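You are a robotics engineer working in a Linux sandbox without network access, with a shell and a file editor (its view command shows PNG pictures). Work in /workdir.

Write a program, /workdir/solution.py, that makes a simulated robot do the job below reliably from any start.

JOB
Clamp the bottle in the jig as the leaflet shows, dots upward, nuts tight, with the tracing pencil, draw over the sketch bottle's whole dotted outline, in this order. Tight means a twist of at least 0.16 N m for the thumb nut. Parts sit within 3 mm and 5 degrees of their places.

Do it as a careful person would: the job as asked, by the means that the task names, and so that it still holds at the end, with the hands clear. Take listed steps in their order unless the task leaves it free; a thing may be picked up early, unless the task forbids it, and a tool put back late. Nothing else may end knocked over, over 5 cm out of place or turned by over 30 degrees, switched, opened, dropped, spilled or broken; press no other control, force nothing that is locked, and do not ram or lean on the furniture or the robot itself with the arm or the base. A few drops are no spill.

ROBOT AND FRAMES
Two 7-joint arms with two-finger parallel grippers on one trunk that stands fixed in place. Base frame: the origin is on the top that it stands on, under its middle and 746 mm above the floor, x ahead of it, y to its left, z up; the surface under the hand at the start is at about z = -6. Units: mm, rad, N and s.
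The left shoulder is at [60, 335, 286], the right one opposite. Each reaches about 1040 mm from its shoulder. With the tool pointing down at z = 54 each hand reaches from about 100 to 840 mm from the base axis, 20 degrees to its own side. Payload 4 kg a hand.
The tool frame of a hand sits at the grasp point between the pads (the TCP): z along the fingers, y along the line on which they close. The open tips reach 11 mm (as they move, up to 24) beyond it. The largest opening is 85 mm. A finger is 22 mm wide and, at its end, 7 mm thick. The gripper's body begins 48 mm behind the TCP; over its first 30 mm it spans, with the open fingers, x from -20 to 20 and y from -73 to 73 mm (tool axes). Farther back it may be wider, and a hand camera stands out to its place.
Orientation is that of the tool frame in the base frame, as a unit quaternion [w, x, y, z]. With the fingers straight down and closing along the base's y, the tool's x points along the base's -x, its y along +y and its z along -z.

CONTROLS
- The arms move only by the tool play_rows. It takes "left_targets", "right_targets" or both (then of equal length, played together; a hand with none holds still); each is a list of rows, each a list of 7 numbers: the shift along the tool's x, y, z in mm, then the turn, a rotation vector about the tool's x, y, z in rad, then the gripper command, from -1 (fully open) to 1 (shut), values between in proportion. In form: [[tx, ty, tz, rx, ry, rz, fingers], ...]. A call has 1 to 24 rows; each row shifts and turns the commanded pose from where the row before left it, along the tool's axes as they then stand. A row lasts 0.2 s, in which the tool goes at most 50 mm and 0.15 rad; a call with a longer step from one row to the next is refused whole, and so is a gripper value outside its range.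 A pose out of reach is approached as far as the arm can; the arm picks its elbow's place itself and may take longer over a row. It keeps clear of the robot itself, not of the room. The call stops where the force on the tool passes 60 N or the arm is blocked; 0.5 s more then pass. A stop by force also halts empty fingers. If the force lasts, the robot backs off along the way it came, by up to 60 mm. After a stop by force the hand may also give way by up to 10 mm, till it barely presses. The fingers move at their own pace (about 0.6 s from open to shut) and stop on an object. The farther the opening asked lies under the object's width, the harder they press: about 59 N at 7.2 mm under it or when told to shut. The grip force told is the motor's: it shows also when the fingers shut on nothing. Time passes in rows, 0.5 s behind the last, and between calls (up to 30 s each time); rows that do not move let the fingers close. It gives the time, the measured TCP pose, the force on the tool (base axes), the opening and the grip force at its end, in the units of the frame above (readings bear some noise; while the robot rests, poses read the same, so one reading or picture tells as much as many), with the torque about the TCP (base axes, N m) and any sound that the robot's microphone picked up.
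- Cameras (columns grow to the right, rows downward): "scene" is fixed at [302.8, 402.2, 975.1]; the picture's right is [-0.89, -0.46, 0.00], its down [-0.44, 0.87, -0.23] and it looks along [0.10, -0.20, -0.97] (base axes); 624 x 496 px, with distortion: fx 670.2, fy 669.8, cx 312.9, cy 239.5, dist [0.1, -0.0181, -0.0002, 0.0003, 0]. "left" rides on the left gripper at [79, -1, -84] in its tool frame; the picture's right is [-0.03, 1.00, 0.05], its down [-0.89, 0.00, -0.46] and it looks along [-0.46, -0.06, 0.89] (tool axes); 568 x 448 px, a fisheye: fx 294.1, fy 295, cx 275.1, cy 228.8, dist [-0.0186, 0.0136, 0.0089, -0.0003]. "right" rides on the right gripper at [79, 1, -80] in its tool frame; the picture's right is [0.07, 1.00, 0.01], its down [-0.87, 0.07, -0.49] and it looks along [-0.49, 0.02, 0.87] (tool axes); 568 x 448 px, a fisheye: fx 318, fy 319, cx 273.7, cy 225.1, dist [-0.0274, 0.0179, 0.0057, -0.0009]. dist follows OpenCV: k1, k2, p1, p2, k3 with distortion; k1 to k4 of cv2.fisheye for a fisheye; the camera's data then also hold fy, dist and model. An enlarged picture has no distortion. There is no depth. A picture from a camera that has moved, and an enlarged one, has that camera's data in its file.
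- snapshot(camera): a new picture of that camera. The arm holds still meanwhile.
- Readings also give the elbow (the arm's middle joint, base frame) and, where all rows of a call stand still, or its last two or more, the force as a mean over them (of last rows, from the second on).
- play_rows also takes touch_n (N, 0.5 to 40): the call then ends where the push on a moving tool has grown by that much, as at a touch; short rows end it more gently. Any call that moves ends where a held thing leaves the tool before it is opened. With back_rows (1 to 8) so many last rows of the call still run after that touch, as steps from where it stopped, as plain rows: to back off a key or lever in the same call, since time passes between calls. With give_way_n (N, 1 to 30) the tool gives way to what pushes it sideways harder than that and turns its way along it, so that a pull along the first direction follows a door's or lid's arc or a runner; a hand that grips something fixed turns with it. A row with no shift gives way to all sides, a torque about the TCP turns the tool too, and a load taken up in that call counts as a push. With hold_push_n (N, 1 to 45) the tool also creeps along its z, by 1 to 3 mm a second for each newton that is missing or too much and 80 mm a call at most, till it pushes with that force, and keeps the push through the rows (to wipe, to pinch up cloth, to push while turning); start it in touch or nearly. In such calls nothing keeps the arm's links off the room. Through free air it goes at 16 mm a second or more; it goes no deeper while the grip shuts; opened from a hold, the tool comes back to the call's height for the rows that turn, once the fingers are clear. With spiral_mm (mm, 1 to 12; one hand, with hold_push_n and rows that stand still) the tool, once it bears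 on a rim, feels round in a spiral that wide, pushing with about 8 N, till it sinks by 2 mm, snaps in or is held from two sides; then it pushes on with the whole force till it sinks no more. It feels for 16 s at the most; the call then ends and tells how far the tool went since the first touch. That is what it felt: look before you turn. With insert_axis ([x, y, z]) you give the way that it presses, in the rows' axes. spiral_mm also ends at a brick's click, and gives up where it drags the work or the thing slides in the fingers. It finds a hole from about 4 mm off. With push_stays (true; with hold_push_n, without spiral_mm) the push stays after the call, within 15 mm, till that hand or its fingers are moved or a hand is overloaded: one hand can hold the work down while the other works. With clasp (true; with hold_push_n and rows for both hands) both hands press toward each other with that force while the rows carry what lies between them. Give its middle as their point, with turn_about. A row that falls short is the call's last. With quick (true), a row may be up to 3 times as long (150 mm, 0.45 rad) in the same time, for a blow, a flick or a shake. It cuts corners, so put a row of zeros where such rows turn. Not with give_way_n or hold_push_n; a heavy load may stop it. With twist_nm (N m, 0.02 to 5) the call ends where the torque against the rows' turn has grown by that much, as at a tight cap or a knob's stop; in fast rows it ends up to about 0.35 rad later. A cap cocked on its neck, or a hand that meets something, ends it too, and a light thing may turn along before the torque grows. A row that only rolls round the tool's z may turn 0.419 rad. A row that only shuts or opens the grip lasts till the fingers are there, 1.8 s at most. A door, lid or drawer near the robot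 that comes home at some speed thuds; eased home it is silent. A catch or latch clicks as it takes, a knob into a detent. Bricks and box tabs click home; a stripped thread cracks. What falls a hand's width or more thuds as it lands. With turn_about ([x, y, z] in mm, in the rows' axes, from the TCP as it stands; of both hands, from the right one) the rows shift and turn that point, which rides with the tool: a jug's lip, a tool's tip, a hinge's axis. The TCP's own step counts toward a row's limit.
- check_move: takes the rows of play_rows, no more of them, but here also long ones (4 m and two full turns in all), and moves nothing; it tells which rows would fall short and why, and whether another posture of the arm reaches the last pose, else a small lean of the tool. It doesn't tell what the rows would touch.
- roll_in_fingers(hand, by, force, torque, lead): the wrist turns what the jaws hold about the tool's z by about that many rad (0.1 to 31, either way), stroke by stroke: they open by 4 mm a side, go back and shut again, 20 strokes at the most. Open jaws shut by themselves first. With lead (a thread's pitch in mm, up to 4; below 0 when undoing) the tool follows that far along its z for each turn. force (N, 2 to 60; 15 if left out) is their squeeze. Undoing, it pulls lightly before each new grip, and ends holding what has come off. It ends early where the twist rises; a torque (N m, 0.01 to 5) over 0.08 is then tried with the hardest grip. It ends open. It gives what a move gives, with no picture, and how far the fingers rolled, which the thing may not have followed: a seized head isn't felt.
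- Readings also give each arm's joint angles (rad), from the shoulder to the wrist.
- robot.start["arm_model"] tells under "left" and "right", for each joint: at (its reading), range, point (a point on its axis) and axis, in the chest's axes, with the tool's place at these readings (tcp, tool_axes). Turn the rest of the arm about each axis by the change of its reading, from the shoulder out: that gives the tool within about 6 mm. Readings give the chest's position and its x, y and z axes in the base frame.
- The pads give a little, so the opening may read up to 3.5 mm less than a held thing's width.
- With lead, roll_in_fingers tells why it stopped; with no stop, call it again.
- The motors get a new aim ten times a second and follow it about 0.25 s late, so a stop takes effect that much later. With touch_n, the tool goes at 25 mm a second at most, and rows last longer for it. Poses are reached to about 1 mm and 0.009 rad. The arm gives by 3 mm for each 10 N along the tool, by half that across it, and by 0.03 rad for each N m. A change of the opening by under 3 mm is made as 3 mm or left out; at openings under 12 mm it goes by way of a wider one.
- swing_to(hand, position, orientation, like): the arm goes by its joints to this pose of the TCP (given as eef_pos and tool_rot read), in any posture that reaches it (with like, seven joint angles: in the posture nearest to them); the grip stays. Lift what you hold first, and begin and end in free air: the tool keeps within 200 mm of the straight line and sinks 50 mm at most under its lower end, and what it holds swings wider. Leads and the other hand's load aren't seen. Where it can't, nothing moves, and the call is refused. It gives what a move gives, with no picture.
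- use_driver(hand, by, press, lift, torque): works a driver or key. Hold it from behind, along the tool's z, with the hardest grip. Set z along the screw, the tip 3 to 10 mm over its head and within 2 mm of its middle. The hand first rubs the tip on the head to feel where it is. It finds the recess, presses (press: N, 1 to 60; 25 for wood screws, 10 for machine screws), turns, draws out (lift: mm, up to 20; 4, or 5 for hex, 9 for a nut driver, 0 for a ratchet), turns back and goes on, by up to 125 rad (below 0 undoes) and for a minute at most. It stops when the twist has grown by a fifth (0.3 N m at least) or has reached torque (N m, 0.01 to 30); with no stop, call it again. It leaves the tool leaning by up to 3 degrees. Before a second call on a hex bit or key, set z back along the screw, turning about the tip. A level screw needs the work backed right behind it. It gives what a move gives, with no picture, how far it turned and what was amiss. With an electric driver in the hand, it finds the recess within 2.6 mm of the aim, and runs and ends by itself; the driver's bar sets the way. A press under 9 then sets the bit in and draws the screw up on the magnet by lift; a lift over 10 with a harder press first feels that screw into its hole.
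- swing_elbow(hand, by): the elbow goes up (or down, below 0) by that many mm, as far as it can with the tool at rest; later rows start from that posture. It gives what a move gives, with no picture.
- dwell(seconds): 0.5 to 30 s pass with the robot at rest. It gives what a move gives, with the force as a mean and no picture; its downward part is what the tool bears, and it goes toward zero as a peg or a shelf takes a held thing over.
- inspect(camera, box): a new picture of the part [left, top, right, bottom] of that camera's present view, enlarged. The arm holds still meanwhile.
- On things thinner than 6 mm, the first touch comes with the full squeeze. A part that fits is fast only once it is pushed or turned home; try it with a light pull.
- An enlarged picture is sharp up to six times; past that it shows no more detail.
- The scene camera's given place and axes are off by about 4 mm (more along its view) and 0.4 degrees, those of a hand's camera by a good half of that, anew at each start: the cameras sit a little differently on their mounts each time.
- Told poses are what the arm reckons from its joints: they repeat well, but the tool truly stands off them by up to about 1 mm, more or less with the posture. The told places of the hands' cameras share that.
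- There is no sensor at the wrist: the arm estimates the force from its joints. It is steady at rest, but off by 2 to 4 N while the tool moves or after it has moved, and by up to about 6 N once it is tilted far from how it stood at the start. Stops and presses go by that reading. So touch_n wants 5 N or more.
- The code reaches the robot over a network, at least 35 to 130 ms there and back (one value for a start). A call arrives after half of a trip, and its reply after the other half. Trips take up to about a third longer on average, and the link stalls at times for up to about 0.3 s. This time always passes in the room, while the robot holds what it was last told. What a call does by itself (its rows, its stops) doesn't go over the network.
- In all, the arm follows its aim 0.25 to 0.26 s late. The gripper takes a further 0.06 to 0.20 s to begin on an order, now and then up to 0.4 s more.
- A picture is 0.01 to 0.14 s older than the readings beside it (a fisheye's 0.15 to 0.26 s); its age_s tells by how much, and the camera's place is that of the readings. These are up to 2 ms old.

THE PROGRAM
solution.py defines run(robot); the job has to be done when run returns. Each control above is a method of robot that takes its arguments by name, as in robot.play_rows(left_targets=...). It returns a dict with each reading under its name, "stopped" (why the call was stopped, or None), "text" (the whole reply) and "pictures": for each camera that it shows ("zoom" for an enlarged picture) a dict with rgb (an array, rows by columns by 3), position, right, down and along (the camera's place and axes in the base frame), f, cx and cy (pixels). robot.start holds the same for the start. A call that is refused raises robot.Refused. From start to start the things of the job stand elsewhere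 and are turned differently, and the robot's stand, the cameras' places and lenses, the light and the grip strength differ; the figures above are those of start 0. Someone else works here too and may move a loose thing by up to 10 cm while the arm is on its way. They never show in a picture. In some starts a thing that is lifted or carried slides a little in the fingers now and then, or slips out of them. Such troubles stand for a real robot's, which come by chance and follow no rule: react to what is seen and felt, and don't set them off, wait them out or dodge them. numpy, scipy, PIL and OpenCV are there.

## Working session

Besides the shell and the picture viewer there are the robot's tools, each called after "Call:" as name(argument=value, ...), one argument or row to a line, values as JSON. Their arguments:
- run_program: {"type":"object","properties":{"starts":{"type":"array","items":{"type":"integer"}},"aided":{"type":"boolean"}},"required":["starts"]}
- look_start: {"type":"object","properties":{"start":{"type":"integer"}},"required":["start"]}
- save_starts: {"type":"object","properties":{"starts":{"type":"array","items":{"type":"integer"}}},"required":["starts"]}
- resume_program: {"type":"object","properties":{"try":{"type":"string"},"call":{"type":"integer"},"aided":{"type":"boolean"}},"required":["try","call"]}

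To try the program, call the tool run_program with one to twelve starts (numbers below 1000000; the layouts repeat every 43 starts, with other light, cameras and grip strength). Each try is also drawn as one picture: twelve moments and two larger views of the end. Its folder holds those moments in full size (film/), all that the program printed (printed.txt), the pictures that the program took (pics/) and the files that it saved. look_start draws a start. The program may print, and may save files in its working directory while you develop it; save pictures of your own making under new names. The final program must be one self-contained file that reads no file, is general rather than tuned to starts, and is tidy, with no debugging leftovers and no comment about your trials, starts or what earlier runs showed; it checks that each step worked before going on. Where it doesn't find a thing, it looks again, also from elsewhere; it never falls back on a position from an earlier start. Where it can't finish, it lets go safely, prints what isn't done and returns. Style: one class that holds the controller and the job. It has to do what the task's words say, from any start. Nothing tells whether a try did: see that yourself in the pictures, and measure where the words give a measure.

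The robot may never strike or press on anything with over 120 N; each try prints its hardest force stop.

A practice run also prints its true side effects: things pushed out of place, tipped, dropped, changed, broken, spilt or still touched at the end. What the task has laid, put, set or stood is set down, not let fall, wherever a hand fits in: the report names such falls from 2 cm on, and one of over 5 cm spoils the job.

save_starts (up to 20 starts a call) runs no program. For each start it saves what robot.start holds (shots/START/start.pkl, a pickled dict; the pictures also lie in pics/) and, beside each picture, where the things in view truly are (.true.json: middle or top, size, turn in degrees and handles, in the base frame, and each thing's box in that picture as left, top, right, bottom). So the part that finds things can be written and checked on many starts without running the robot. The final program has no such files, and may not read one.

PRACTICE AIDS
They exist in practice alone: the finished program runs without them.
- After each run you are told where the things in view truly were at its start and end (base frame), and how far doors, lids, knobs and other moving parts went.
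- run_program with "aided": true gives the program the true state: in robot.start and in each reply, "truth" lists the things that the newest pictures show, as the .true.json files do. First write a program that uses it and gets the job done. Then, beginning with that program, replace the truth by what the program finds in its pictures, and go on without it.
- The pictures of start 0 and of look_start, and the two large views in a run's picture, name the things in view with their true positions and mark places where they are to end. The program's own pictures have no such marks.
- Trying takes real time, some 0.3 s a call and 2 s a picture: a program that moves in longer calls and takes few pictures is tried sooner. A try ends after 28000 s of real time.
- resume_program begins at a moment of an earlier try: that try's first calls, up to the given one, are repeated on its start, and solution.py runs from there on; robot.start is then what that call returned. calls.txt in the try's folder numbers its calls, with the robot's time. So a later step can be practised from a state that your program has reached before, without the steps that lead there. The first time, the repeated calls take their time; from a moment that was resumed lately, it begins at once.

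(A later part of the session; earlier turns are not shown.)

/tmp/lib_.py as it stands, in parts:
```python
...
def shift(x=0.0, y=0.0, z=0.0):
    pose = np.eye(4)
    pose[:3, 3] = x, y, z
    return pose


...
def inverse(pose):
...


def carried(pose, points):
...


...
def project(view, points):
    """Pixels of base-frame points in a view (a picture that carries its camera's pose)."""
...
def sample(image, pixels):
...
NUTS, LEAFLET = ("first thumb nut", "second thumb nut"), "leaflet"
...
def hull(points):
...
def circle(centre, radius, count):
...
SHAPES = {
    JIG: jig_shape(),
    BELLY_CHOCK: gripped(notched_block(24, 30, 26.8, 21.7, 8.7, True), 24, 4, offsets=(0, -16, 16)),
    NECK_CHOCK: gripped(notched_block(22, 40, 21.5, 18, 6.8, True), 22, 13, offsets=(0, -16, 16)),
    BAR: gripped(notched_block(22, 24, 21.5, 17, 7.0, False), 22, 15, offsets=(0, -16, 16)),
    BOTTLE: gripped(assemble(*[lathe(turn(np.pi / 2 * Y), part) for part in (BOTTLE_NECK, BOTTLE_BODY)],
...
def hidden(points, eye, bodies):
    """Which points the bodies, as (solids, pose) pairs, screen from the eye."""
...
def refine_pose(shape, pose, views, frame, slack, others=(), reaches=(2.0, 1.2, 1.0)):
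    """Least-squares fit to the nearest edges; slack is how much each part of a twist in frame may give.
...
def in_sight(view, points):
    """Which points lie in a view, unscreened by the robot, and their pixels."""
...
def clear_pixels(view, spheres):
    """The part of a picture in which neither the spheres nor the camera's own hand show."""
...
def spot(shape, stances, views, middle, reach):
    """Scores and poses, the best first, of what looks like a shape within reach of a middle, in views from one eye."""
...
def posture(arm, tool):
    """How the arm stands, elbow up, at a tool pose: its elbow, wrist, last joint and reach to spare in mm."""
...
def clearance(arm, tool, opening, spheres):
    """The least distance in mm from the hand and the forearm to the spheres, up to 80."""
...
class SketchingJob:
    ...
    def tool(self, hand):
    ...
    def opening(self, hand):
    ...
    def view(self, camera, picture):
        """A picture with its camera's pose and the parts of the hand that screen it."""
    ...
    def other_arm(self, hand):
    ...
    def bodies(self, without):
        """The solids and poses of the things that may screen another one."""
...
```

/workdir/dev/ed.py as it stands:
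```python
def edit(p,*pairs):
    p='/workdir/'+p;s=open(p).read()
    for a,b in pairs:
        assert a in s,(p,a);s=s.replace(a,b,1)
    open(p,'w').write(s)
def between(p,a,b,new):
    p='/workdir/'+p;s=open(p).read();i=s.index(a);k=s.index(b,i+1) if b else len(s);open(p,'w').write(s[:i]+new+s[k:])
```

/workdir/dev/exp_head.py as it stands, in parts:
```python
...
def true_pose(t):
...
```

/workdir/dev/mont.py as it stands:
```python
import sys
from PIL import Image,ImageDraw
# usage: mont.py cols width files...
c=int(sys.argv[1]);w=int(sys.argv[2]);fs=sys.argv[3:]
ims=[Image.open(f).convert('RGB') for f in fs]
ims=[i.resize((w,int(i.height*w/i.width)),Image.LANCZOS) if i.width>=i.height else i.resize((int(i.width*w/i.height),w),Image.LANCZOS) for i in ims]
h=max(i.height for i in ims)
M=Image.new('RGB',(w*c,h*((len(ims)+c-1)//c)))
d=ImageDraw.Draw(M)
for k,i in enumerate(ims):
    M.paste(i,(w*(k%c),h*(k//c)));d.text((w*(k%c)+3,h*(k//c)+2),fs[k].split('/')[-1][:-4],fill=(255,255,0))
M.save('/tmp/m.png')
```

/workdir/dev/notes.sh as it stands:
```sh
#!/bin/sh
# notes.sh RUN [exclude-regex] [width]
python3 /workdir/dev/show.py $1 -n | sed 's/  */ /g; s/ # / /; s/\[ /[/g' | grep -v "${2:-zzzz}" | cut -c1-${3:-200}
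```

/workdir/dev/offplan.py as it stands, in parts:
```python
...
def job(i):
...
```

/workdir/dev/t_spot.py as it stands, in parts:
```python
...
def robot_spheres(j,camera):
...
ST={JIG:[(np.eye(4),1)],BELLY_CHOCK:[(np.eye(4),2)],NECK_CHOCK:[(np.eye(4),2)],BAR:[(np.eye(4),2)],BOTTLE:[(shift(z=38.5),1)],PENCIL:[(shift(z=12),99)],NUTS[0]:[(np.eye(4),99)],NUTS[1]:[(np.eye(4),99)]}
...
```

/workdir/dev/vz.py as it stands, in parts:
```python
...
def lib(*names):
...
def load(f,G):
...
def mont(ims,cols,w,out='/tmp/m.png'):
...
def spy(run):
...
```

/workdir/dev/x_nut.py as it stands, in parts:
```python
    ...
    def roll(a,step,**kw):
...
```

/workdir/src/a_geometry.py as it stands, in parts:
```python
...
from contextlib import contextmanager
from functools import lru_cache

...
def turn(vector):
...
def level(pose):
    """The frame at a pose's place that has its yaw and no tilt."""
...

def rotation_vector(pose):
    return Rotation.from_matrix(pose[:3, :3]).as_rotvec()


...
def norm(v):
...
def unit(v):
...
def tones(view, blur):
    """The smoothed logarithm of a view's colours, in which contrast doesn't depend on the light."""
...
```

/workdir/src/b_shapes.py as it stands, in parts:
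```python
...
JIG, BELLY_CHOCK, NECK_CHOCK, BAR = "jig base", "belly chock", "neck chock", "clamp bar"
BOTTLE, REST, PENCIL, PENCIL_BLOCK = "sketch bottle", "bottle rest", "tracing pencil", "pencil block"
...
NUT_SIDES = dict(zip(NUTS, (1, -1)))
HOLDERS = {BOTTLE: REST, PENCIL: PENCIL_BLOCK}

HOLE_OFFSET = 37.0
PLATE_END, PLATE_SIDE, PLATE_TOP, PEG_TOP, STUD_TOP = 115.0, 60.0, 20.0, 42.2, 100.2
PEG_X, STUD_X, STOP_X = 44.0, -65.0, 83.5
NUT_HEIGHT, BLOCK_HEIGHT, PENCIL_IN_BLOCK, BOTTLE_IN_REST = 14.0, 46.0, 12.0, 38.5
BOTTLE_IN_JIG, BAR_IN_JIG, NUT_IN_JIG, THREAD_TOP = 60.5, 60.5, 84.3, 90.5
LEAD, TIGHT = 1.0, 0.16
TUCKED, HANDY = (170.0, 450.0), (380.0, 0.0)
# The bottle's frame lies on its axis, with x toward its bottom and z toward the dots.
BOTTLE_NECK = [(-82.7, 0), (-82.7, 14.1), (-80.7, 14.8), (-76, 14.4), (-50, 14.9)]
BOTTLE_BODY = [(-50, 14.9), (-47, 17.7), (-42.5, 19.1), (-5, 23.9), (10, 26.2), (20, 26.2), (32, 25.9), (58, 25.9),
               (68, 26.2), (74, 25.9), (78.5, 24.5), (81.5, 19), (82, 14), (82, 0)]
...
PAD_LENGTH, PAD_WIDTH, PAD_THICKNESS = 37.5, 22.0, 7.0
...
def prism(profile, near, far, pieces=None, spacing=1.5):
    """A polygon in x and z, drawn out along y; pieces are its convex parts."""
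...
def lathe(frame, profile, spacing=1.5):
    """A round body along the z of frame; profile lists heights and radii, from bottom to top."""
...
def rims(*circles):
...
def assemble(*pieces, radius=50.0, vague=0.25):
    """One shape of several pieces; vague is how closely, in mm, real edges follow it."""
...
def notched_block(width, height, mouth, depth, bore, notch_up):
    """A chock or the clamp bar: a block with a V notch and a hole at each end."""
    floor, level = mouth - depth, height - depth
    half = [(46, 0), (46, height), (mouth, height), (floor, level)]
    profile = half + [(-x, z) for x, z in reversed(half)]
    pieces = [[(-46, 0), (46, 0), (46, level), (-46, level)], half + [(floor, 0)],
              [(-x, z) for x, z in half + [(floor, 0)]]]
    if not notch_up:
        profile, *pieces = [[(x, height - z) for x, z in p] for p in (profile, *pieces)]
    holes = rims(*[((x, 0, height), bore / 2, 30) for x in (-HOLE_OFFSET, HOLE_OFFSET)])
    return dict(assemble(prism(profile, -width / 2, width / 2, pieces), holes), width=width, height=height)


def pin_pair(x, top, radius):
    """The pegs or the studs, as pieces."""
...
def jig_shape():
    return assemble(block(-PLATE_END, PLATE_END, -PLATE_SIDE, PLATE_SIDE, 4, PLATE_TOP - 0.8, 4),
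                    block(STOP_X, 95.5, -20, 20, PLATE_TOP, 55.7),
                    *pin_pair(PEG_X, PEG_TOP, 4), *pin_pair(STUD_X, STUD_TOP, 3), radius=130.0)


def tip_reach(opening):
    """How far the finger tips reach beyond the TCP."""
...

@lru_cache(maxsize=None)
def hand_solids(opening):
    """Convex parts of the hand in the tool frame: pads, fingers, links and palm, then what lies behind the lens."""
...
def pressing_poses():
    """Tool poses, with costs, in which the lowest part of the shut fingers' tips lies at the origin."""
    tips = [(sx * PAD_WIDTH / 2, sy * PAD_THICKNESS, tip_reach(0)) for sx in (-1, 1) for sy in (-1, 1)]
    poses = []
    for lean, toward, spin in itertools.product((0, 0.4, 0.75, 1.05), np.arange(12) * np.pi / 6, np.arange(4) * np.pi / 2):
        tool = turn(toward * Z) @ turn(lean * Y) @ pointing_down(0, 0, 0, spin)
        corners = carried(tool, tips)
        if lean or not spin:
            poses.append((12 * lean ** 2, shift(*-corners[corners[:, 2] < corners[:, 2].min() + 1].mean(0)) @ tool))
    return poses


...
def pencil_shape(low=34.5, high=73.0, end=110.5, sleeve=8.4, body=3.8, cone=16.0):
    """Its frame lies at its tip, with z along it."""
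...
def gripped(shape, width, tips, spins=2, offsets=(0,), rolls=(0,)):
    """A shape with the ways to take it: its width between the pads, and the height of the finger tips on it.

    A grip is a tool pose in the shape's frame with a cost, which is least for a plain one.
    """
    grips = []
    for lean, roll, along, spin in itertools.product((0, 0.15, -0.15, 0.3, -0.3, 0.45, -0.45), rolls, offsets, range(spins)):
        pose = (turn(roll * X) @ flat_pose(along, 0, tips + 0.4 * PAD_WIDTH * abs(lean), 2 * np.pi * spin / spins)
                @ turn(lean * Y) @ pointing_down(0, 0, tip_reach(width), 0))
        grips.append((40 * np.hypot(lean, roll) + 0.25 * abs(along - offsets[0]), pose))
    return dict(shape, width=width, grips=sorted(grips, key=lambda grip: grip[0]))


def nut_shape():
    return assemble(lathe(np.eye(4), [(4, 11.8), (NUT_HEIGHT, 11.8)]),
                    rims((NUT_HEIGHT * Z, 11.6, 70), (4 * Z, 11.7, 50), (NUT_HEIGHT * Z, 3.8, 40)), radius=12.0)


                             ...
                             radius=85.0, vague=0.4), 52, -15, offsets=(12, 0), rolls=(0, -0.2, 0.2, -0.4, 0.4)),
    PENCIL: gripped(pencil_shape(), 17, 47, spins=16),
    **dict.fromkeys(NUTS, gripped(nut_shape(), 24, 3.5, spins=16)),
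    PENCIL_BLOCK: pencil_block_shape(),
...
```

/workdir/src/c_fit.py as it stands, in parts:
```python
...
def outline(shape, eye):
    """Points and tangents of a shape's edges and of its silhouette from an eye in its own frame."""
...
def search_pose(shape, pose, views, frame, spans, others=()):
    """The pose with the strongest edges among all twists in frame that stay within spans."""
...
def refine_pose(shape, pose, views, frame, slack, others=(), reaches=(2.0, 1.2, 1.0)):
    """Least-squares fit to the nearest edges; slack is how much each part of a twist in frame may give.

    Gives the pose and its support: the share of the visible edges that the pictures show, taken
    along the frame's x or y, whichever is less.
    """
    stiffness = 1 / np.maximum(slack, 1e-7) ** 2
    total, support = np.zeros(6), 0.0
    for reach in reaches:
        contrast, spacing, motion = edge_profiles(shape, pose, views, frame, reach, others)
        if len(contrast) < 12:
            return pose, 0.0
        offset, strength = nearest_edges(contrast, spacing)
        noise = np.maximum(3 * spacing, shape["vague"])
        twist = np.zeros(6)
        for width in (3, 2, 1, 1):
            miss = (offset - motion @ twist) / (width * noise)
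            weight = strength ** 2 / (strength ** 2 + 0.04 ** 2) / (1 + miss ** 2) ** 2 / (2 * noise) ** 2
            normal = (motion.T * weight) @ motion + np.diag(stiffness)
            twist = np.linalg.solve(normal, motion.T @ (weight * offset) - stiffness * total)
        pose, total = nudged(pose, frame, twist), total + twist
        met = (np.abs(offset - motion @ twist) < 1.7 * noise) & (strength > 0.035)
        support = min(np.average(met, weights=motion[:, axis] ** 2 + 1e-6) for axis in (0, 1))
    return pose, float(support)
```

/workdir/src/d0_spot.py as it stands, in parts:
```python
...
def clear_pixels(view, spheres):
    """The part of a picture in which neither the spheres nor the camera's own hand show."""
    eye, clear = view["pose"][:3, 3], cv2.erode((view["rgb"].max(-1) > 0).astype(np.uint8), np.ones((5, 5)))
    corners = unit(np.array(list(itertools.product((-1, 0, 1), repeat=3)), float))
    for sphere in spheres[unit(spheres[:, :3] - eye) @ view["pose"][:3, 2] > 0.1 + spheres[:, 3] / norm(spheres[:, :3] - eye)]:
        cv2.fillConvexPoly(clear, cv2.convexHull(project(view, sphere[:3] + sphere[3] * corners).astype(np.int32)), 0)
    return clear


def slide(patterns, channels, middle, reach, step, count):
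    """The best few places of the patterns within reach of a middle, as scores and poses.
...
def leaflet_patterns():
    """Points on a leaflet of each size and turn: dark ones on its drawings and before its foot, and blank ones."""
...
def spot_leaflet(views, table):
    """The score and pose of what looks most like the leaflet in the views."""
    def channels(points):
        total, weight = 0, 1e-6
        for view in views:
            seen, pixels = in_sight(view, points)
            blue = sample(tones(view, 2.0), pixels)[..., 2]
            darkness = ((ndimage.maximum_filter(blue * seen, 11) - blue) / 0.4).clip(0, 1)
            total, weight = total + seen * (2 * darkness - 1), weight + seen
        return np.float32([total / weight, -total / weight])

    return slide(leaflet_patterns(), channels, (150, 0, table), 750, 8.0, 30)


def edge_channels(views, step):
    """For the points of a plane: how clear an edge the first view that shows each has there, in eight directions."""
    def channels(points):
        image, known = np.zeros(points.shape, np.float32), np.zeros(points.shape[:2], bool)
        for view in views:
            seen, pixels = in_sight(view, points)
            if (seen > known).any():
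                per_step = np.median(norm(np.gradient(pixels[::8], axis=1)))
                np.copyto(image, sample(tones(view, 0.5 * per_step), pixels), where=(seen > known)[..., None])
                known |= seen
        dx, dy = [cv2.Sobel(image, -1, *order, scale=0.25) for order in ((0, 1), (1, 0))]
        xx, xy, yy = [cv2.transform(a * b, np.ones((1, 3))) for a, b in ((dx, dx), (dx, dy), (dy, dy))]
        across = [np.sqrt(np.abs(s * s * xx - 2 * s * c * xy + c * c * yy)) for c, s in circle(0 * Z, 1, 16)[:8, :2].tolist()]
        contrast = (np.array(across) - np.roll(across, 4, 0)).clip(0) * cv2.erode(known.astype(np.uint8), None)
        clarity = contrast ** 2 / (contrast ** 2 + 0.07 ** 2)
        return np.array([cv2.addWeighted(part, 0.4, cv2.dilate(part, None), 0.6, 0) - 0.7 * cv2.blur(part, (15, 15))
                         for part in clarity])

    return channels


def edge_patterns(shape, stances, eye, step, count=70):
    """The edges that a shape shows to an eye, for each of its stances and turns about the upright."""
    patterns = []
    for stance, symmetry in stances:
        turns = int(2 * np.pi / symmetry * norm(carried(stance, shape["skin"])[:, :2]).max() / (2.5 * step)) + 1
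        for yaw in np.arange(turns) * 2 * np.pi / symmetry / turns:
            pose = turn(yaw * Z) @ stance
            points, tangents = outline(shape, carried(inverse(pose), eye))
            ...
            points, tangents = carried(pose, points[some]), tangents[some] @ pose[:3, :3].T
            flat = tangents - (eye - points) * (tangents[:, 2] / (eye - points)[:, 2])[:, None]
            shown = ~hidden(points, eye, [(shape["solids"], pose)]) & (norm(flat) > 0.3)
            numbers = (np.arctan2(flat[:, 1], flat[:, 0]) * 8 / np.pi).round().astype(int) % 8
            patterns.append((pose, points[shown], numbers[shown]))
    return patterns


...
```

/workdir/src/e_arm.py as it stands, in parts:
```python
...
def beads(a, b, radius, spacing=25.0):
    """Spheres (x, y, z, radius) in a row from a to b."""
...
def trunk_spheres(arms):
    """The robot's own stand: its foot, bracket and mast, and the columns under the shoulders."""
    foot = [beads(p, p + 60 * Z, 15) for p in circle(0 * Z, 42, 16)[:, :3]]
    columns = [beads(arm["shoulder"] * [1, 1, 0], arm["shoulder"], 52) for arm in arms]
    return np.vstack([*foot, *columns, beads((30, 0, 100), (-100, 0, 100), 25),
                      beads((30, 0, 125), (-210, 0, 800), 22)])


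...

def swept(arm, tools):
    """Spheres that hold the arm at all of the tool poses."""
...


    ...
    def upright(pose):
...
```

```bash
cd /workdir/dev && export OMP_NUM_THREADS=1; cat > t.py <<'E'
from t_spot import *
def core(S):
    lo,hi=S['skin'].min(0),S['skin'].max(0);P=np.random.default_rng(0).uniform(lo,hi,(600,3))
    return P[np.min([(P@f[:,:3].T+f[:,3]).max(1) for f in S['solids']],0)<-2.5][:40]
def one(i):
    j=job(i);out=[]
    for c in('scene','left','right'):
        v=j.view(c,j.robot.start['pictures'][c]);v['clear']=clear_pixels(v,robot_spheres(j,c))
        for t in json.load(open(f'/workdir/shots/{i}/pics/000_{c}.true.json'))['things']:
            n=t['name'] if t['name']!='thumb nut' else NUTS[0]
            if n not in ST:continue
            P=true_pose(t);S=SHAPES[n]
            if in_sight(v,carried(P,S['skin'])[None])[0].mean()<.9 or hidden(P[None,:3,3]+10*Z,v['pose'][:3,3],j.bodies(n)[:0]+[([hull(SHAPES[LEAFLET]['skin'])],j.poses.get(LEAFLET,shift(9999)))]).any():continue
            r=spot(S,ST[n],[v],(P@inverse(ST[n][0][0]))[:3,3],22 if c=='scene' else 10)
            if not r:continue
            s,P=r[0];Q,sup=refine_pose(S,P,[v],P,[3,3,2,0,0,.05],reaches=(3,2,2))
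            col=np.median(sample(v['rgb'],project(v,carried(P,core(S)))[None])[0],0)+5.
            ring=np.median(sample(v['rgb'],project(v,carried(P,circle(0*Z,S['radius']+15,40)[:,:3]))[None])[0],0)+5.
            out.append((n,i,c,s,sup,col,ring))
    return out
with Pool(2) as p:R=sum(p.map(one,list(range(45))+[49,60,75,87,92,130]),[])
pickle.dump(R,open('/tmp/cols.pkl','wb'))
im=np.full((700,1400,3),255,np.uint8);C=dict(zip(ST,[(90,90,90),(255,140,0),(120,0,160),(255,0,0),(0,0,255),(0,190,190),(0,170,0)]))
for n in C:
    A=np.array([[r[3],r[4],*-np.diff(np.log(r[5])),np.log(r[5].max()/r[6].max()),r[5].max()] for r in R if r[0]==n])
    print(n,len(A),*np.percentile(A,[1,10,50,99],axis=0).T)
    for a in A:cv2.circle(im,(int(350+a[2]*170),int(560-a[3]*170)),3,C[n],-1);cv2.circle(im,(int(1050+a[2]*170),int(350-a[4]*250)),3,C[n],-1)
for r in R[::4]:a=-np.diff(np.log(r[6]));cv2.circle(im,(int(350+a[0]*170),int(560-a[1]*170)),1,(0,0,0),-1)
mont([im],1,1200)
E
python3 t.py
```

```text
jig base 77 [0.56 0.6  0.65 0.69] [0.76 0.84 0.9  0.95] [-0.07 -0.04  0.04  0.17] [-0.06 -0.02  0.07  0.2 ] [-0.8  -0.6  -0.48 -0.26] [ 66.28  72.8   87.5  126.76]
belly chock 81 [0.47 0.5  0.57 0.66] [0.61 0.68 0.75 0.88] [0.14 0.19 0.27 0.45] [0.26 0.3  0.41 0.66] [-0.46 -0.13  0.08  0.35] [ 93.9 125.5 161.  250.2]
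neck chock 109 [0.49 0.56 0.63 0.71] [0.66 0.73 0.82 0.95] [0.23 0.29 0.39 0.61] [0.1  0.18 0.3  0.61] [-1.18 -0.86 -0.61 -0.26] [ 45.28  58.    76.5  112.86]
clamp bar 78 [0.5  0.56 0.63 0.7 ] [0.69 0.79 0.91 1.  ] [0.64 0.79 1.03 1.5 ] [-0.34 -0.14  0.1   0.92] [-0.2  -0.04  0.11  0.42] [106.73 131.45 162.5  235.15]
sketch bottle 59 [0.59 0.64 0.69 0.74] [0.74 0.85 1.   1.  ] [-0.04 -0.01  0.05  0.2 ] [-0.03  0.01  0.09  0.21] [0.1  0.24 0.38 0.67] [157.32 169.5  196.5  254.42]
tracing pencil 103 [0.43 0.47 0.52 0.76] [0.54 0.64 0.72 0.98] [-1.67 -1.22 -0.97 -0.41] [-0.16 -0.08  0.06  0.3 ] [-0.9  -0.67 -0.4  -0.01] [ 59.04  68.1   90.5  161.47]
first thumb nut 212 [0.54 0.63 0.69 0.76] [0.62 0.83 0.95 1.  ] [0.04 0.17 0.28 0.49] [0.52 0.79 1.11 2.04] [-0.37 -0.15  0.08  0.55] [100.22 117.6  156.75 259.44]
```

View /tmp/m.png

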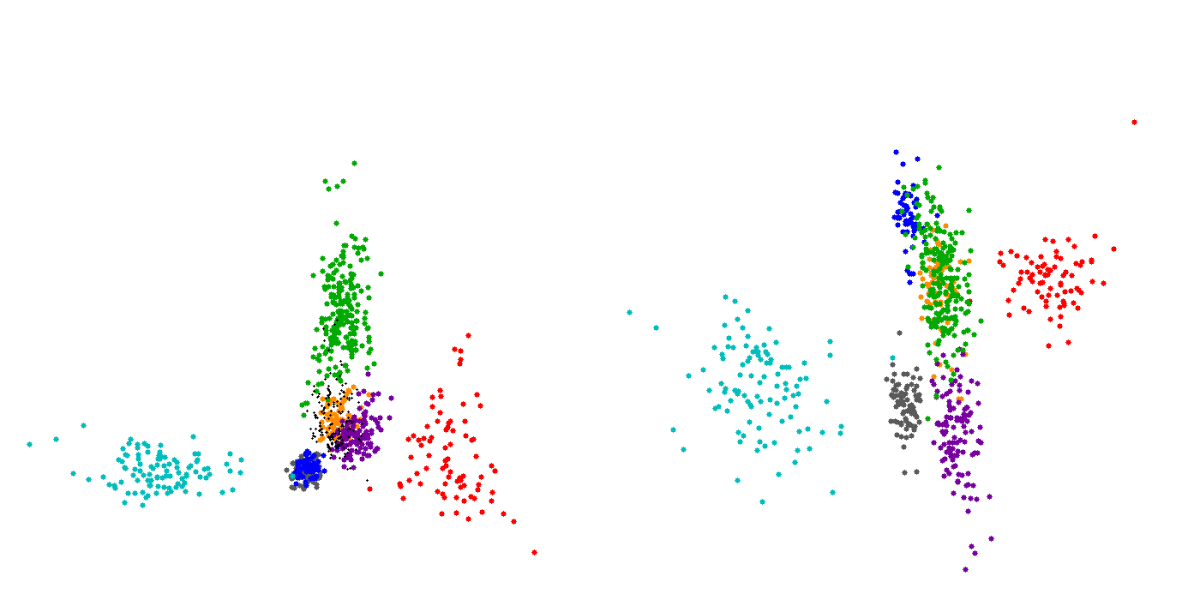

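```bash
cd /workdir/dev && export OMP_NUM_THREADS=1; cat > t.py <<'E'
from offplan import *
import re
seen=0
for d in sorted(glob.glob('/workdir/runs/0*_start*')):
    if not os.path.exists(d+'/spy.jsonl'):continue
    i=int(d.split('start')[1]);j=None;k=0
    for e in spy(d):
        r=e.get('r',{})
        for key,v in r.items():
            if 'out of reach' in key and 'left_eef_pos' in r and 'meet' in str(v) and k<2:
                j=j or job(i);j.reading=r;h=key.split()[0];T=j.tool(h);k+=1
                S=j.other_arm(h);c=[clearance(j.arms[h],T,j.opening(h),s[None]) for s in np.vstack([j.trunk,S])];s=np.vstack([j.trunk,S])[np.argmin(c)]
                print(d[14:],e['n'],h,T[:3,3],re.findall('meet[^;]*',v)[0],'clear %.0f'%min(c),s,'in tool',carried(inverse(T),s[:3]),'elbow',r[h+'_elbow'],posture(j.arms[h],T)['elbow'].round())
print(j.robot.start['arm_model']['right']['point'])
E
python3 t.py; python3 mont.py 2 600 $(ls ../runs/035_start38/film/*.png | tail -2)
```

```text
035_start38 62 left [ 215.7 -329.    37.1] meet the other arm clear 9 [  55.24 -345.52  324.8    60.  ] in tool [-116.88   -5.71 -308.38] elbow [102.0, -50.8, 459.0] [123. -48. 461.]Traceback (most recent call last):
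  File "/workdir/dev/t.py", line 14, in <module>
    print(j.robot.start['arm_model']['right']['point'])
          ^^^^^^^
AttributeError: 'NoneType' object has no attribute 'robot'
```

View /tmp/m.png

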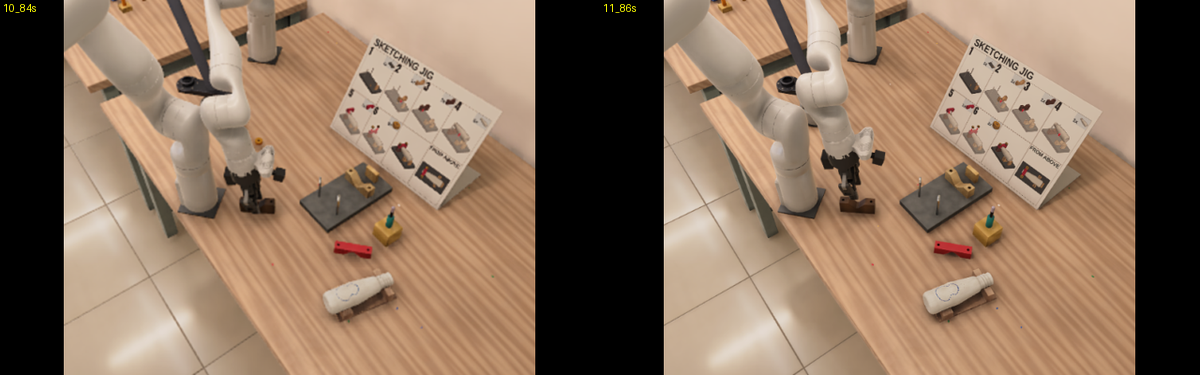

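```bash
cd /workdir/dev && for s in 7 22 24 33; do echo == $s; ./notes.sh 035_start$s | grep -A1 -E '^[0-9]+ left' | grep -v '^--' | paste - - | awk '{printf "%s:%.1f %s%s%s%s%s%s%s%s; ",$1,$3,$9,$10,$11" ",$12" ",$13" ",$14" ",$15" ",$16}'; echo; ./notes.sh 035_start$s | grep -E '^[0-9]+ (screw|nut|hold|tight|bottle|early)' | cut -c1-90 | sed 's/\([0-9]\.[0-9][0-9]\)[0-9]*/\1/g' | tr '\n' ';'; echo; done
```

```text
== 7
40:-0.0 bellychock0.9 [0.19 -0.02 0.16] [0.05 0.26; 74:-0.2 sightneckchock 0.83 [0.12 0.61 -0.06] [0.06; 105:-0.5 sketchbottle0.95 [1.95 0.15 -0.12] [0. 0.02; 142:0.6 clampbar0.95 [0.31 0.2 0.14] [-0.15 -0.47; 195:0.3 firstthumbnut 0.91 [-0.17 0.44 -0. ]; 244:0.3 secondthumbnut 0.87 [0.1 -0.33 0. ]; 
249 screw right 27.40 9 [70.51 -2.58 111.53];258 nut 0.71 [-65.02 37.01 89.97];276 hold [0. -0.8 6.1] [-1.68 -0.78 -5.07];444 nut 0.98 [-65. 37.02 83.4 ];444 tight 0.29 -0.90;444 screw right 16.35 9 [77.69 -9.86 108.99];452 nut 0.84 [-65.02 -37. 90.08];486 hold [2.5 1.3 10.4] [-0.95 -1.06 -4.97];656 nut 0.96 [-65.01 -36.96 83.71];656 tight 0.32 -0.59;665 bottle 44 1.2 -5.0;696 bottle 44 -0.2 0.3;
== 22
36:-0.0 bellychock0.84 [0.29 -0.12 0.12] [-0.03 -0.05; 96:59.6 jigbase0.6 [0.45 0.14 -0.09] [-0. -0.; 111:-0.4 neckchock0.91 [0.72 -0.34 -0.49] [0.07 0.14; 143:0.5 sketchbottle0.81 [2.95 -0.19 0.75] [0. -0.05; 177:-0.1 clampbar0.97 [-0.57 -0.48 0.16] [-0.32 1.07; 222:-0.0 firstthumbnut 0.83 [0.45 1.21 0. ]; 265:-0.9 secondthumbnut 0.95 [-1.11 -0.48 0. ]; 
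270 screw right 8.48 9 [71.3 0. 113.09];278 nut 0.98 [-65.01 37. 91.44];296 hold [-2. 4.9 7.5] [0.43 -0.01 -4.58];434 nut 0.95 [-65. 37. 86.53];434 tight 0.40 2.23;434 screw right 28.08 9 [71.3 0. 113.09];441 nut 0.96 [-65.01 -37. 92.78];463 hold [-2. 3.3 6.6] [0.55 -0.95 -3.54];602 nut 0.94 [-65.02 -36.99 85.96];602 tight 0.45 1.66;610 bottle 44 4.3 -5.5;630 bottle 44 -0.1 0.1;
== 24
35:0.3 bellychock0.94 [0.17 0.09 0.31] [0.08 -0.3; 73:0.5 neckchock0.81 [1.44 -0.88 0.13] [-0.23 -0.03; 111:0.1 sketchbottle0.91 [3.59 -0.39 0.58] [-0. 0.; 144:-0.3 clampbar0.96 [0.15 0.42 -0.33] [0.03 -0.52; 189:0.6 firstthumbnut 0.88 [-0.07 -0.15 0. ]; 234:0.7 secondthumbnut 0.93 [0.06 -0.25 0. ]; 
239 screw left 23.48 9 [71.39 0.35 113.09];248 nut 0.94 [-64.99 37. 90.53];269 hold [-2.5 -4.1 16.1] [2.6 -0.68 -3.56];408 nut 0.98 [-65.01 37. 85.85];408 tight 0.34 1.54;408 screw left 23.25 9 [80.46 -0. 111.71];415 nut 1.0 [-65. -37. 91.45];434 hold [-1.1 -4. 16.1] [0.69 -0.39 -1.89];522 nut 0.97 [-65. -37.01 85.56];522 tight 0.30 1.25;530 bottle 44 1.4 -4.8;549 bottle 44 -0.7 -0.3;
== 33
42:0.5 bellychock0.9 [0.63 -0.41 0.27] [-0. -0.39; 89:-0.4 neckchock0.81 [0. -0.51 -0.7 ] [-0.17; 136:0.8 sketchbottle0.91 [3.64 0.3 1.11] [-0. 0.29; 169:0.2 clampbar0.82 [0.14 -4.49 0.39] [0.86 -0.12; 224:1.4 firstthumbnut 0.96 [1.19 -0.41 0. ]; 273:0.4 secondthumbnut 0.99 [-0.44 0. 0. ]; 
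278 screw left 24.01 9 [71.39 0.35 113.09];286 nut 0.98 [-65. 37. 90.5];298 hold [1. -2.7 13.1] [2.21 -1.51 -2.56];445 nut 0.96 [-65. 37.01 84.98];445 tight 0.33 0.68;445 screw left 25.15 9 [71.3 -0. 113.09];452 nut 0.97 [-64.98 -37.01 91.4 ];467 hold [-0.6 -0.6 14.2] [-0.34 0.29 -1.09];608 nut 0.94 [-65. -37.03 84.35];608 tight 0.30 0.04;616 bottle 44 2.3 -5.1;653 bottle 44 -0.1 -0.3;
```

```bash
cd /workdir/dev && export OMP_NUM_THREADS=1; cat > moved.py <<'E'
from vz import *
# moved.py RUN : when things' true places changed
d=min(glob.glob('/workdir/runs/'+sys.argv[1]+'*'),key=len);last={}
for e in spy(d):
    for t in e.get('r',{}).get('truth') or []:
        if t['name'] in sys.argv[2:]:
            v=np.array([*t['centre'],t['yaw'],t['tilt']])
            if t['name'] not in last or abs(v-last[t['name']]).max()>1.1:print(e['n'],t['name'][:5],*v.astype(int),end='; ');last[t['name']]=v
print()
E
python3 moved.py 035_start33 'jig base'; python3 show.py 035_start33 135 141 | cut -c1-130;  python3 show.py 035_start33 160 174 | cut -c1-130; python3 show.py 035_start22 80 100 | cut -c1-250
```

```text
0 jig b 370 -267 45 -43 0; 136 jig b 372 -268 45 -43 0; 170 jig b 376 -272 45 -43 0; 302 jig b 376 -274 45 -43 0; 552 jig b 377 -274 45 -45 0; 
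135 play_r r  t183.4 [379.0,-274.8,87.9] F[0.0,0.1,0.2] o52.8/52
136 play_r r touch_n=8 t185.8 [379.9,-274.8,62.4] F[-1.7,0.0,3.7] o52.8/52 STOP:stopped in row 8 (right hand): the force on the to
136 # left 0.7548231630612108 [-1.7  0.   3.7]
137 play_r r  t186.7 [380.1,-274.6,64.0] F[-1.8,1.4,1.0] o52.8/52
138 play_r r touch_n=15 t188.1 [381.8,-277.1,63.7] F[-2.3,3.6,-0.2] o52.8/52
139 play_r r  t189.1 [382.3,-277.3,63.9] F[-0.4,2.5,0.9] o62.8/0
140 play_r r  t191.6 [381.8,-277.3,148.8] F[-0.3,-0.5,-2.9] o62.8/0
141 dwell r seconds=0.5 t192.8 [381.9,-277.3,148.4] F[-0.4,-0.5,-2.6] o62.8/0
160 dwell l seconds=0.7 t219.7 [216.7,263.9,444.2] F[-0.1,-0.6,-0.3] o85.2/0
161 # sight jig base 0.76 [-0.03  0.05  0.09] [ 0.   -0.   -0.01]
162 #   closer 0.96 [-0.    0.11  0.  ]
163 # in hand clamp bar [0.91, 0.92] [-1.07 -0.03  0.31] [-0.16 -0.58  0.21]
164 play_r r  t221.7 [324.0,-224.4,198.2] F[-0.7,0.6,0.2] o22.0/52
165 play_r r touch_n=10.0 t224.9 [324.8,-224.0,146.4] F[0.2,0.6,1.5] o22.0/53
166 # in hand clamp bar [0.96, 0.93] [ 0.53 -0.01 -0.62] [-0.06  0.45 -0.09]
167 play_r r  t225.9 [324.7,-224.8,137.4] F[-0.8,1.3,0.8] o22.0/53
168 dwell r seconds=0.5 t227.1 [324.5,-224.8,137.5] F[-0.6,1.2,0.9] o22.0/53
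169 play_r r touch_n=8 t230.4 [324.5,-224.2,94.1] F[0.3,-0.5,3.6] o22.0/53 STOP:stopped in row 12 (right hand): the force on the t
169 # left 0.23443655645948525 [ 0.3 -0.5  3.6]
170 play_r r  t231.4 [324.7,-224.2,94.1] F[0.7,-0.9,1.8] o32.0/0
171 play_r r  t233.8 [324.2,-224.7,179.4] F[0.5,-0.1,0.1] o32.0/0
172 dwell r seconds=0.5 t235.0 [324.1,-224.7,178.9] F[0.4,0.1,0.2] o32.0/0
173 # sight clamp bar 0.82 [ 0.14 -4.49  0.39] [ 0.86 -0.12  0.2 ]
173 # plan first thumb nut 21.0 left 20
174 play_r l  t236.5 [216.7,263.9,444.2] F[0.0,-0.6,-0.4] o44.4/0
80 play_r r  t103.7 [410.9,-451.2,32.0] F[0.5,0.4,2.2] o22.1/60
81 dwell r seconds=0.5 t104.7 [410.9,-451.2,32.0] F[0.6,0.5,2.2] o22.1/59
82 play_r r  t106.5 [411.2,-450.7,77.2] F[1.6,-1.2,-0.5] o22.1/59
83 play_r r  t109.3 [330.5,-378.6,205.5] F[1.0,-2.0,0.6] o22.1/60
84 dwell r seconds=0.7 t110.6 [330.5,-378.6,205.5] F[1.0,-2.0,0.6] o22.1/60
85 # sight jig base 0.59 [-0.27 -0.64  1.13] [-0.   -0.    0.05]
86 dwell r seconds=0.7 t112.2 [330.5,-378.6,205.5] F[0.9,-2.1,0.6] o22.1/60
87 # sight jig base 0.61 [-0.04 -0.03 -0.12] [-0.   -0.   -0.01]
88 #   closer 0.68 [-0.06  0.01  0.  ]
89 # in hand neck chock [0.97, 0.97] [-0.48 -0.12 -0.03] [ 0.01 -0.1   0.47]
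90 play_r r  t113.7 [326.1,-414.3,195.8] F[0.8,-0.7,1.2] o22.1/60
91 play_r r touch_n=10.0 t116.8 [326.5,-413.3,144.8] F[0.6,-0.7,2.0] o22.1/60
92 # in hand neck chock [0.95, 0.96] [-0.02  0.01  0.04] [ 0.01 -0.04 -0.02]
93 play_r r  t117.8 [325.6,-413.2,136.4] F[1.5,-1.9,1.8] o22.1/59
94 dwell r seconds=0.5 t118.9 [326.0,-413.3,136.8] F[1.6,-1.9,1.6] o22.1/59
95 play_r r touch_n=8 t120.2 [326.8,-413.5,131.9] F[0.7,-2.3,2.1] o22.1/60 STOP:stopped in row 3 (right hand): the force on the tool changed by as much as was asked; the commanded pose now lies on the row's line, as far along as the tool got {'stoppe
96 play_r r hold_push_n=8.0 spiral_mm=1.5 insert_axis=[0.1481733220050977, 0.00356839422259983, 0.9889549702633815] t125.0 [324.1,-412.8,112.0] F[0.3,-0.7,3.8] o22.1/60 STOP:stopped in row 2 (right hand): it sank and bears again, or is held from two 
96 # left 59.5637071488059 [ 0.3 -0.7  3.8]
97 play_r r touch_n=25 t127.4 [326.2,-413.4,147.7] F[0.3,-0.3,-0.2] o22.1/60
98 play_r r  t128.8 [330.7,-377.9,207.2] F[0.6,-1.9,-0.1] o22.1/60
99 dwell r seconds=0.7 t130.1 [330.7,-378.3,207.2] F[0.7,-2.0,-0.3] o22.1/60
100 # sight jig base 0.6 [ 0.45  0.14 -0.09] [-0.   -0.   -0.03]
```

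```bash
cd /workdir/dev && export OMP_NUM_THREADS=1; cp -r ../src /tmp/src_ctx6a; python3 - <<'E'
from ed import *
edit('src/a_geometry.py',('from functools import lru_cache','from functools import lru_cache, partial'),
('''def rotation_vector(pose):''','''def grid(*lines):
    return np.array(list(itertools.product(*lines)), float)


def rotation_vector(pose):'''))
edit('src/b_shapes.py',
('''HOLDERS = {BOTTLE: REST, PENCIL: PENCIL_BLOCK}
''','''HOLDERS = {BOTTLE: REST, PENCIL: PENCIL_BLOCK}
# The ranges of log(red / green), log(green / blue) and log(brightness / the table's brightness).
TINTS = {
    JIG: [(-0.2, 0.25), (-0.2, 0.3), (-1.4, -0.05)],
    BOTTLE: [(-0.15, 0.27), (-0.15, 0.3), (-0.05, 1.2)],
    PENCIL: [(-3.0, -0.25), (-0.5, 0.6), (-1.4, 0.5)],
    BAR: [(0.6, 2.5), (-0.7, 1.2), (-0.45, 1.0)],
    NECK_CHOCK: [(0.15, 0.72), (0.0, 0.8), (-1.5, -0.15)],
    BELLY_CHOCK: [(0.08, 0.52), (0.17, 0.8), (-0.45, 0.8)],
    **dict.fromkeys(NUTS, [(0.0, 0.62), (0.45, 3.0), (-0.7, 0.9)]),
}
'''),
('''    return dict(assemble(prism(profile, -width / 2, width / 2, pieces), holes), width=width, height=height)
''','''    pinches = [(axis, size, (x, 0, height / 2)) for axis, size in ((Y, width), (Z, height)) for x in (-35, 35)]
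    return dict(assemble(prism(profile, -width / 2, width / 2, pieces), holes), pinches=pinches)
'''),
("for x in (-HOLE_OFFSET, HOLE_OFFSET)])\n    pinches","for x in (-HOLE_OFFSET, HOLE_OFFSET) for z in (0, height)])\n    pinches"),
("((x, 0, height), bore / 2, 30)","((x, 0, z), bore / 2, 30)"),
('''                    *pin_pair(PEG_X, PEG_TOP, 4), *pin_pair(STUD_X, STUD_TOP, 3), radius=130.0)''',
'''                    *pin_pair(PEG_X, PEG_TOP, 4), *pin_pair(STUD_X, STUD_TOP, 3), radius=130.0)'''),
('''@lru_cache(maxsize=None)
def hand_solids''','''def tip_corners(opening):
    side = opening / 2 + PAD_THICKNESS
    return grid((-PAD_WIDTH / 2, PAD_WIDTH / 2), (-side, side), [tip_reach(opening)])


@lru_cache(maxsize=None)
def hand_solids'''),
('''    tips = [(sx * PAD_WIDTH / 2, sy * PAD_THICKNESS, tip_reach(0)) for sx in (-1, 1) for sy in (-1, 1)]
''',''),("corners = carried(tool, tips)","corners = carried(tool, tip_corners(0))"),
("    A grip is a tool pose in the shape's frame with a cost, which is least for a plain one.","    A grip is a cost, which is least for a plain one, a tool pose in the shape's frame and a width."),
("0.25 * abs(along - offsets[0]), pose))","0.25 * abs(along - offsets[0]), pose, width))"),
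("""    return assemble(lathe(np.eye(4), [(4, 11.8), (NUT_HEIGHT, 11.8)]),
                    rims((NUT_HEIGHT * Z, 11.6, 70), (4 * Z, 11.7, 50), (NUT_HEIGHT * Z, 3.8, 40)), radius=12.0)
""","""    return assemble(lathe(np.eye(4), [(4, 11.8), (NUT_HEIGHT, 11.8)]), lathe(np.eye(4), [(0, 7), (4, 7)]),
                    rims((NUT_HEIGHT * Z, 11.6, 70), (4 * Z, 11.7, 50), (NUT_HEIGHT * Z, 3.8, 40), (0 * Z, 6.9, 40), (0 * Z, 3.8, 30)),
                    radius=12.0)


def pinched_round(shape, height):
    return dict(shape, pinches=[(axis, shape["width"], height * Z) for axis in circle(0 * Z, 1, 12)[:6, :3]])
"""),
("PENCIL: gripped(pencil_shape(), 17, 47, spins=16),","PENCIL: pinched_round(gripped(pencil_shape(), 17, 47, spins=16), 58),"),
("gripped(nut_shape(), 24, 3.5, spins=16))","pinched_round(gripped(nut_shape(), 24, 3.5, spins=16), 9))"),
)
open('../src/b_shapes.py','a').write('''

def middle_of(shape):
    return (shape["skin"].min(0) + shape["skin"].max(0)) / 2


def depth_in(shape, points):
    """How deep points in a shape's frame lie in its solids."""
    return np.max([-(points @ faces[:, :3].T + faces[:, 3]).max(1) for faces in shape["solids"]], 0)


@lru_cache(maxsize=None)
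def core(name):
    """Points well inside a thing."""
    skin = SHAPES[name]["skin"]
    points = np.random.default_rng(0).uniform(skin.min(0), skin.max(0), (600, 3))
    return points[depth_in(SHAPES[name], points) > 2.5][:40]


def resting(name, rotation):
    """The pose in which a thing, turned by a rotation vector, rests on the origin."""
    pose = turn(rotation) @ shift(*-middle_of(SHAPES[name]))
    return shift(z=-carried(pose, SHAPES[name]["skin"])[:, 2].min()) @ pose


def stances(name, upset):
    """Poses of a thing over the origin, each with how many turns about the upright look alike.

    Upset 0 is how the thing is laid out, 1 how it may lie flat after a fall, and 2 how it may lean on something.
    """
    is_round = name in (*NUTS, PENCIL)
    alike = 99 if is_round else 1 if name in (JIG, BOTTLE) else 2
    if upset == 0 or name == JIG:
        return [(shift(z={BOTTLE: BOTTLE_IN_REST, PENCIL: PENCIL_IN_BLOCK}.get(name, 0)), alike)]
    if upset == 1:
        turns = [(0 * X, alike), (np.pi / 2 * Y, 1), (np.pi * X, alike), (np.pi / 2 * X, 1)]
        turns, heights = {BOTTLE: turns[:1], PENCIL: turns[1:2]}.get(name, turns[:3] if is_round else turns), (0, PLATE_TOP)
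    else:
        pitches = np.arange(1, 12) * np.pi / 12 if is_round else np.arange(-3 if name == BOTTLE else 0, 5) * 0.25
        rolls = [0] if is_round or name == BOTTLE else np.arange(16) * np.pi / 8
        turns, heights = [(rotation_vector(turn(a * Y) @ turn(b * X)), 1) for a in pitches for b in rolls], (0, PLATE_TOP, 45)
    return [(shift(z=height) @ resting(name, rotation), count) for rotation, count in turns for height in heights]


def turning_grips(name, pose):
    """Grips on a thing at any pose, leaning so far that the hand can turn it onto another face."""
    floor, grips = carried(pose, SHAPES[name]["skin"])[:, 2].min() + 2.5, []
    for (axis, width, point), side in itertools.product(SHAPES[name].get("pinches", []), (-1, 1)):
        closing, over = side * pose[:3, :3] @ axis, shift(*carried(pose, point))
        if abs(closing[2]) < (0.2 if name == PENCIL else 0.75):
            down = unit(closing * closing[2] - Z)
            over[:3, :3] = np.column_stack([np.cross(closing, down), closing, down])
            for lean in (0, 0.3, -0.3, 0.6, -0.6, 0.8, -0.8, 0.97, -0.97):
                tool = over @ turn(lean * Y) @ shift(z=9 - tip_reach(width))
                lift = max(0, floor - carried(tool, tip_corners(width))[:, 2].min())
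                grips.append((8 + 10 * abs(closing[2]) + 6 * abs(abs(lean) - 0.8), inverse(pose) @ shift(z=lift) @ tool, width))
    return grips
''')
edit('src/c_fit.py',('''    return pose, float(support)
''','''    return pose, float(support)


def fit_near(name, pose, view, others, span, tilt=0.0):
    """Fits a thing at rest within span mm of a pose; gives the pose and its support.

    One picture tells little about how far away a small round thing is, so that keeps its height.
    """
    shape, standing = SHAPES[name], abs(pose[2, 2]) > 0.999 and name in (*NUTS, PENCIL, PENCIL_BLOCK)
    depth, spin = (0, 0) if standing else (min(2, shape["radius"] / 20), 4 / shape["radius"])
    frame, reaches = level(pose @ shift(*middle_of(shape))), (2.0, 1.2, 1.0)
    if np.abs(pose[2, :3]).max() < 0.999:
        tilt, reaches = 0.15, (5.0, 4.0, 3.0, *reaches)
    seen = search_pose(shape, pose, [view], frame, [span, span, 0, 0, 0, spin], others)
    frame = seen @ inverse(pose) @ frame
    seen = search_pose(shape, seen, [view], frame, [2, 2, 1.5 * depth, 0, 0, spin / 6], others)
    return refine_pose(shape, seen, [view], frame, [3, 3, depth + 40 * tilt, tilt, tilt, spin], others, reaches)
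'''))
edit('src/d0_spot.py',
("    corners = unit(np.array(list(itertools.product((-1, 0, 1), repeat=3)), float))","    corners = unit(grid(*[(-1, 0, 1)] * 3))"),
("""    return slide(leaflet_patterns(), channels, (150, 0, table), 750, 8.0, 30)""","""    return slide(leaflet_patterns(), channels, (150, 0, table), 750, 8.0, 1)[0]"""),
("""            patterns.append((pose, points[shown], numbers[shown]))
""","""            points += rays * ((points[:, 2:] / (6 * step)).round() * 6 * step - points[:, 2:])
            patterns.append((pose, points[shown], numbers[shown]))
"""),
("""            flat = tangents - (eye - points) * (tangents[:, 2] / (eye - points)[:, 2])[:, None]
""","""            rays = (eye - points) / (eye - points)[:, 2:]
            flat = tangents - rays * tangents[:, 2:]
"""))
between('src/d0_spot.py','def edge_patterns',None,'''def edge_patterns(shape, stance, alike, eye, step):
    """The edges that a shape in a stance shows to an eye, at each turn about the upright."""
    patterns = []
    turns = int(2 * np.pi / alike * norm(carried(stance, shape["skin"])[:, :2]).max() / (2.5 * step)) + 1
    for yaw in np.arange(turns) * 2 * np.pi / alike / turns:
        pose = turn(yaw * Z) @ stance
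        points, tangents = outline(shape, carried(inverse(pose), eye))
        some = np.linspace(0, len(points) - 1, 140).astype(int)
        points, tangents = carried(pose, points[some]), tangents[some] @ pose[:3, :3].T
        rays = (eye - points) / (eye - points)[:, 2:]
        flat = tangents - rays * tangents[:, 2:]
        shown = ~hidden(points, eye, [(shape["solids"], pose)]) & (norm(flat) > 0.3)
        numbers = (np.arctan2(flat[:, 1], flat[:, 0]) * 8 / np.pi).round().astype(int) % 8
        points += rays * ((points[:, 2:] / (6 * step)).round() * 6 * step - points[:, 2:])
        patterns.append((pose, points[shown], numbers[shown]))
    return patterns


def has_tint(name, pose, view):
    """Whether a view shows a thing's colour where it would be at a pose."""
    def colour(points):
        seen, pixels = in_sight(view, points[None])
        return np.log(np.median(sample(view["rgb"], pixels)[seen | ~seen.any()], 0) + 5.0)

    around = np.vstack([circle(pose[:3, 3], SHAPES[name]["radius"] + more, 40)[:, :3] for more in (20, 70, 120)])
    own = colour(carried(pose, core(name)))
    tint, (low, high) = np.append(-np.diff(own), own.max() - colour(around).max()), np.transpose(TINTS[name])
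    return ((tint > low) & (tint < high)).all()


def spot(name, upset, view, middle, reach):
    """Poses, the likeliest first, at which a view shows something like a thing within reach of a middle."""
    shape, eye = SHAPES[name], view["pose"][:3, 3]
    step = 3.0 if shape["radius"] > 80 else 2.2 if upset == 2 and name not in NUTS else 1.5
    tiles = int(reach / (0.25 * (eye[2] - middle[2]))) + 1
    found = []
    for centre in middle + grid(*[reach * ((2 * np.arange(tiles) + 1) / tiles - 1)] * 2, [0]):
        if in_sight(view, centre + reach / tiles * grid(*[np.linspace(-1, 1, 5)] * 2, [0])[None])[0].any():
            for stance, alike in stances(name, upset):
                patterns = edge_patterns(shape, stance, alike, eye - centre, step)
                found += slide(patterns, partial(edge_channels, view), centre, reach / tiles + step, step, 4)
    found.sort(key=lambda option: -option[0])
    return (pose for score, pose in found if score > 0.3 and has_tint(name, pose, view))
''')
between('src/d0_spot.py','def edge_channels','def edge_patterns','''def edge_channels(view, points):
    """How clear an edge a view shows at the points of a plane, in each of eight directions."""
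    seen, pixels = in_sight(view, points)
    image = sample(tones(view, 0.5 * np.median(norm(np.diff(pixels[::8], axis=1)))), pixels)
    dx, dy = [cv2.Sobel(image, -1, *order, scale=0.25) for order in ((0, 1), (1, 0))]
    xx, xy, yy = [cv2.transform(a * b, np.ones((1, 3))) for a, b in ((dx, dx), (dx, dy), (dy, dy))]
    across = [np.sqrt(np.abs(s * s * xx - 2 * s * c * xy + c * c * yy)) for c, s in circle(0 * Z, 1, 16)[:8, :2].tolist()]
    contrast = (np.array(across) - np.roll(across, 4, 0)).clip(0) * cv2.erode(seen.astype(np.uint8), None)
    clarity = contrast ** 2 / (contrast ** 2 + 0.07 ** 2)
    return np.array([0.4 * part + 0.6 * cv2.dilate(part, None) - 0.7 * cv2.blur(part, (15, 15)) for part in clarity])


''')
edit('src/e_arm.py',
('''    return np.vstack([*foot, *columns, beads((30, 0, 100), (-100, 0, 100), 25),
                      beads((30, 0, 125), (-210, 0, 800), 22)])''','''    return np.vstack([*foot, *columns, *[(*arm["shoulder"], 78) for arm in arms],
                      beads((30, 0, 100), (-100, 0, 100), 25), beads((30, 0, 125), (-210, 0, 800), 22)])'''),
("and the columns under the shoulders","and the shoulders on their columns"),
('''def swept(arm, tools):''','''def finger_spheres(tool, opening):
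    """Spheres that hold what a hand's camera sees of its own hand."""
    spheres = np.vstack([beads((0, side * (opening / 2 + 5), tip_reach(opening) - 10), (0, side * (opening / 2 + 14), -45), 14, 8)
                         for side in (-1, 1)] + [beads((0, -58, -64), (0, 58, -64), 24, 10)])
    return np.column_stack([carried(tool, spheres[:, :3]), spheres[:, 3]])


def swept(arm, tools):'''))
E
python3 -c "
from vz import *
G=lib()
for n in G['TINTS']:print(n,len(G['core'](n)),[len(G['stances'](n,u)) for u in range(3)])"
```

```text
jig base 40 [1, 1, 1]
sketch bottle 40 [1, 2, 24]
tracing pencil 40 [1, 2, 33]
clamp bar 40 [1, 8, 240]
neck chock 40 [1, 8, 240]
belly chock 40 [1, 8, 240]
first thumb nut 40 [1, 6, 33]
second thumb nut 40 [1, 6, 33]
```

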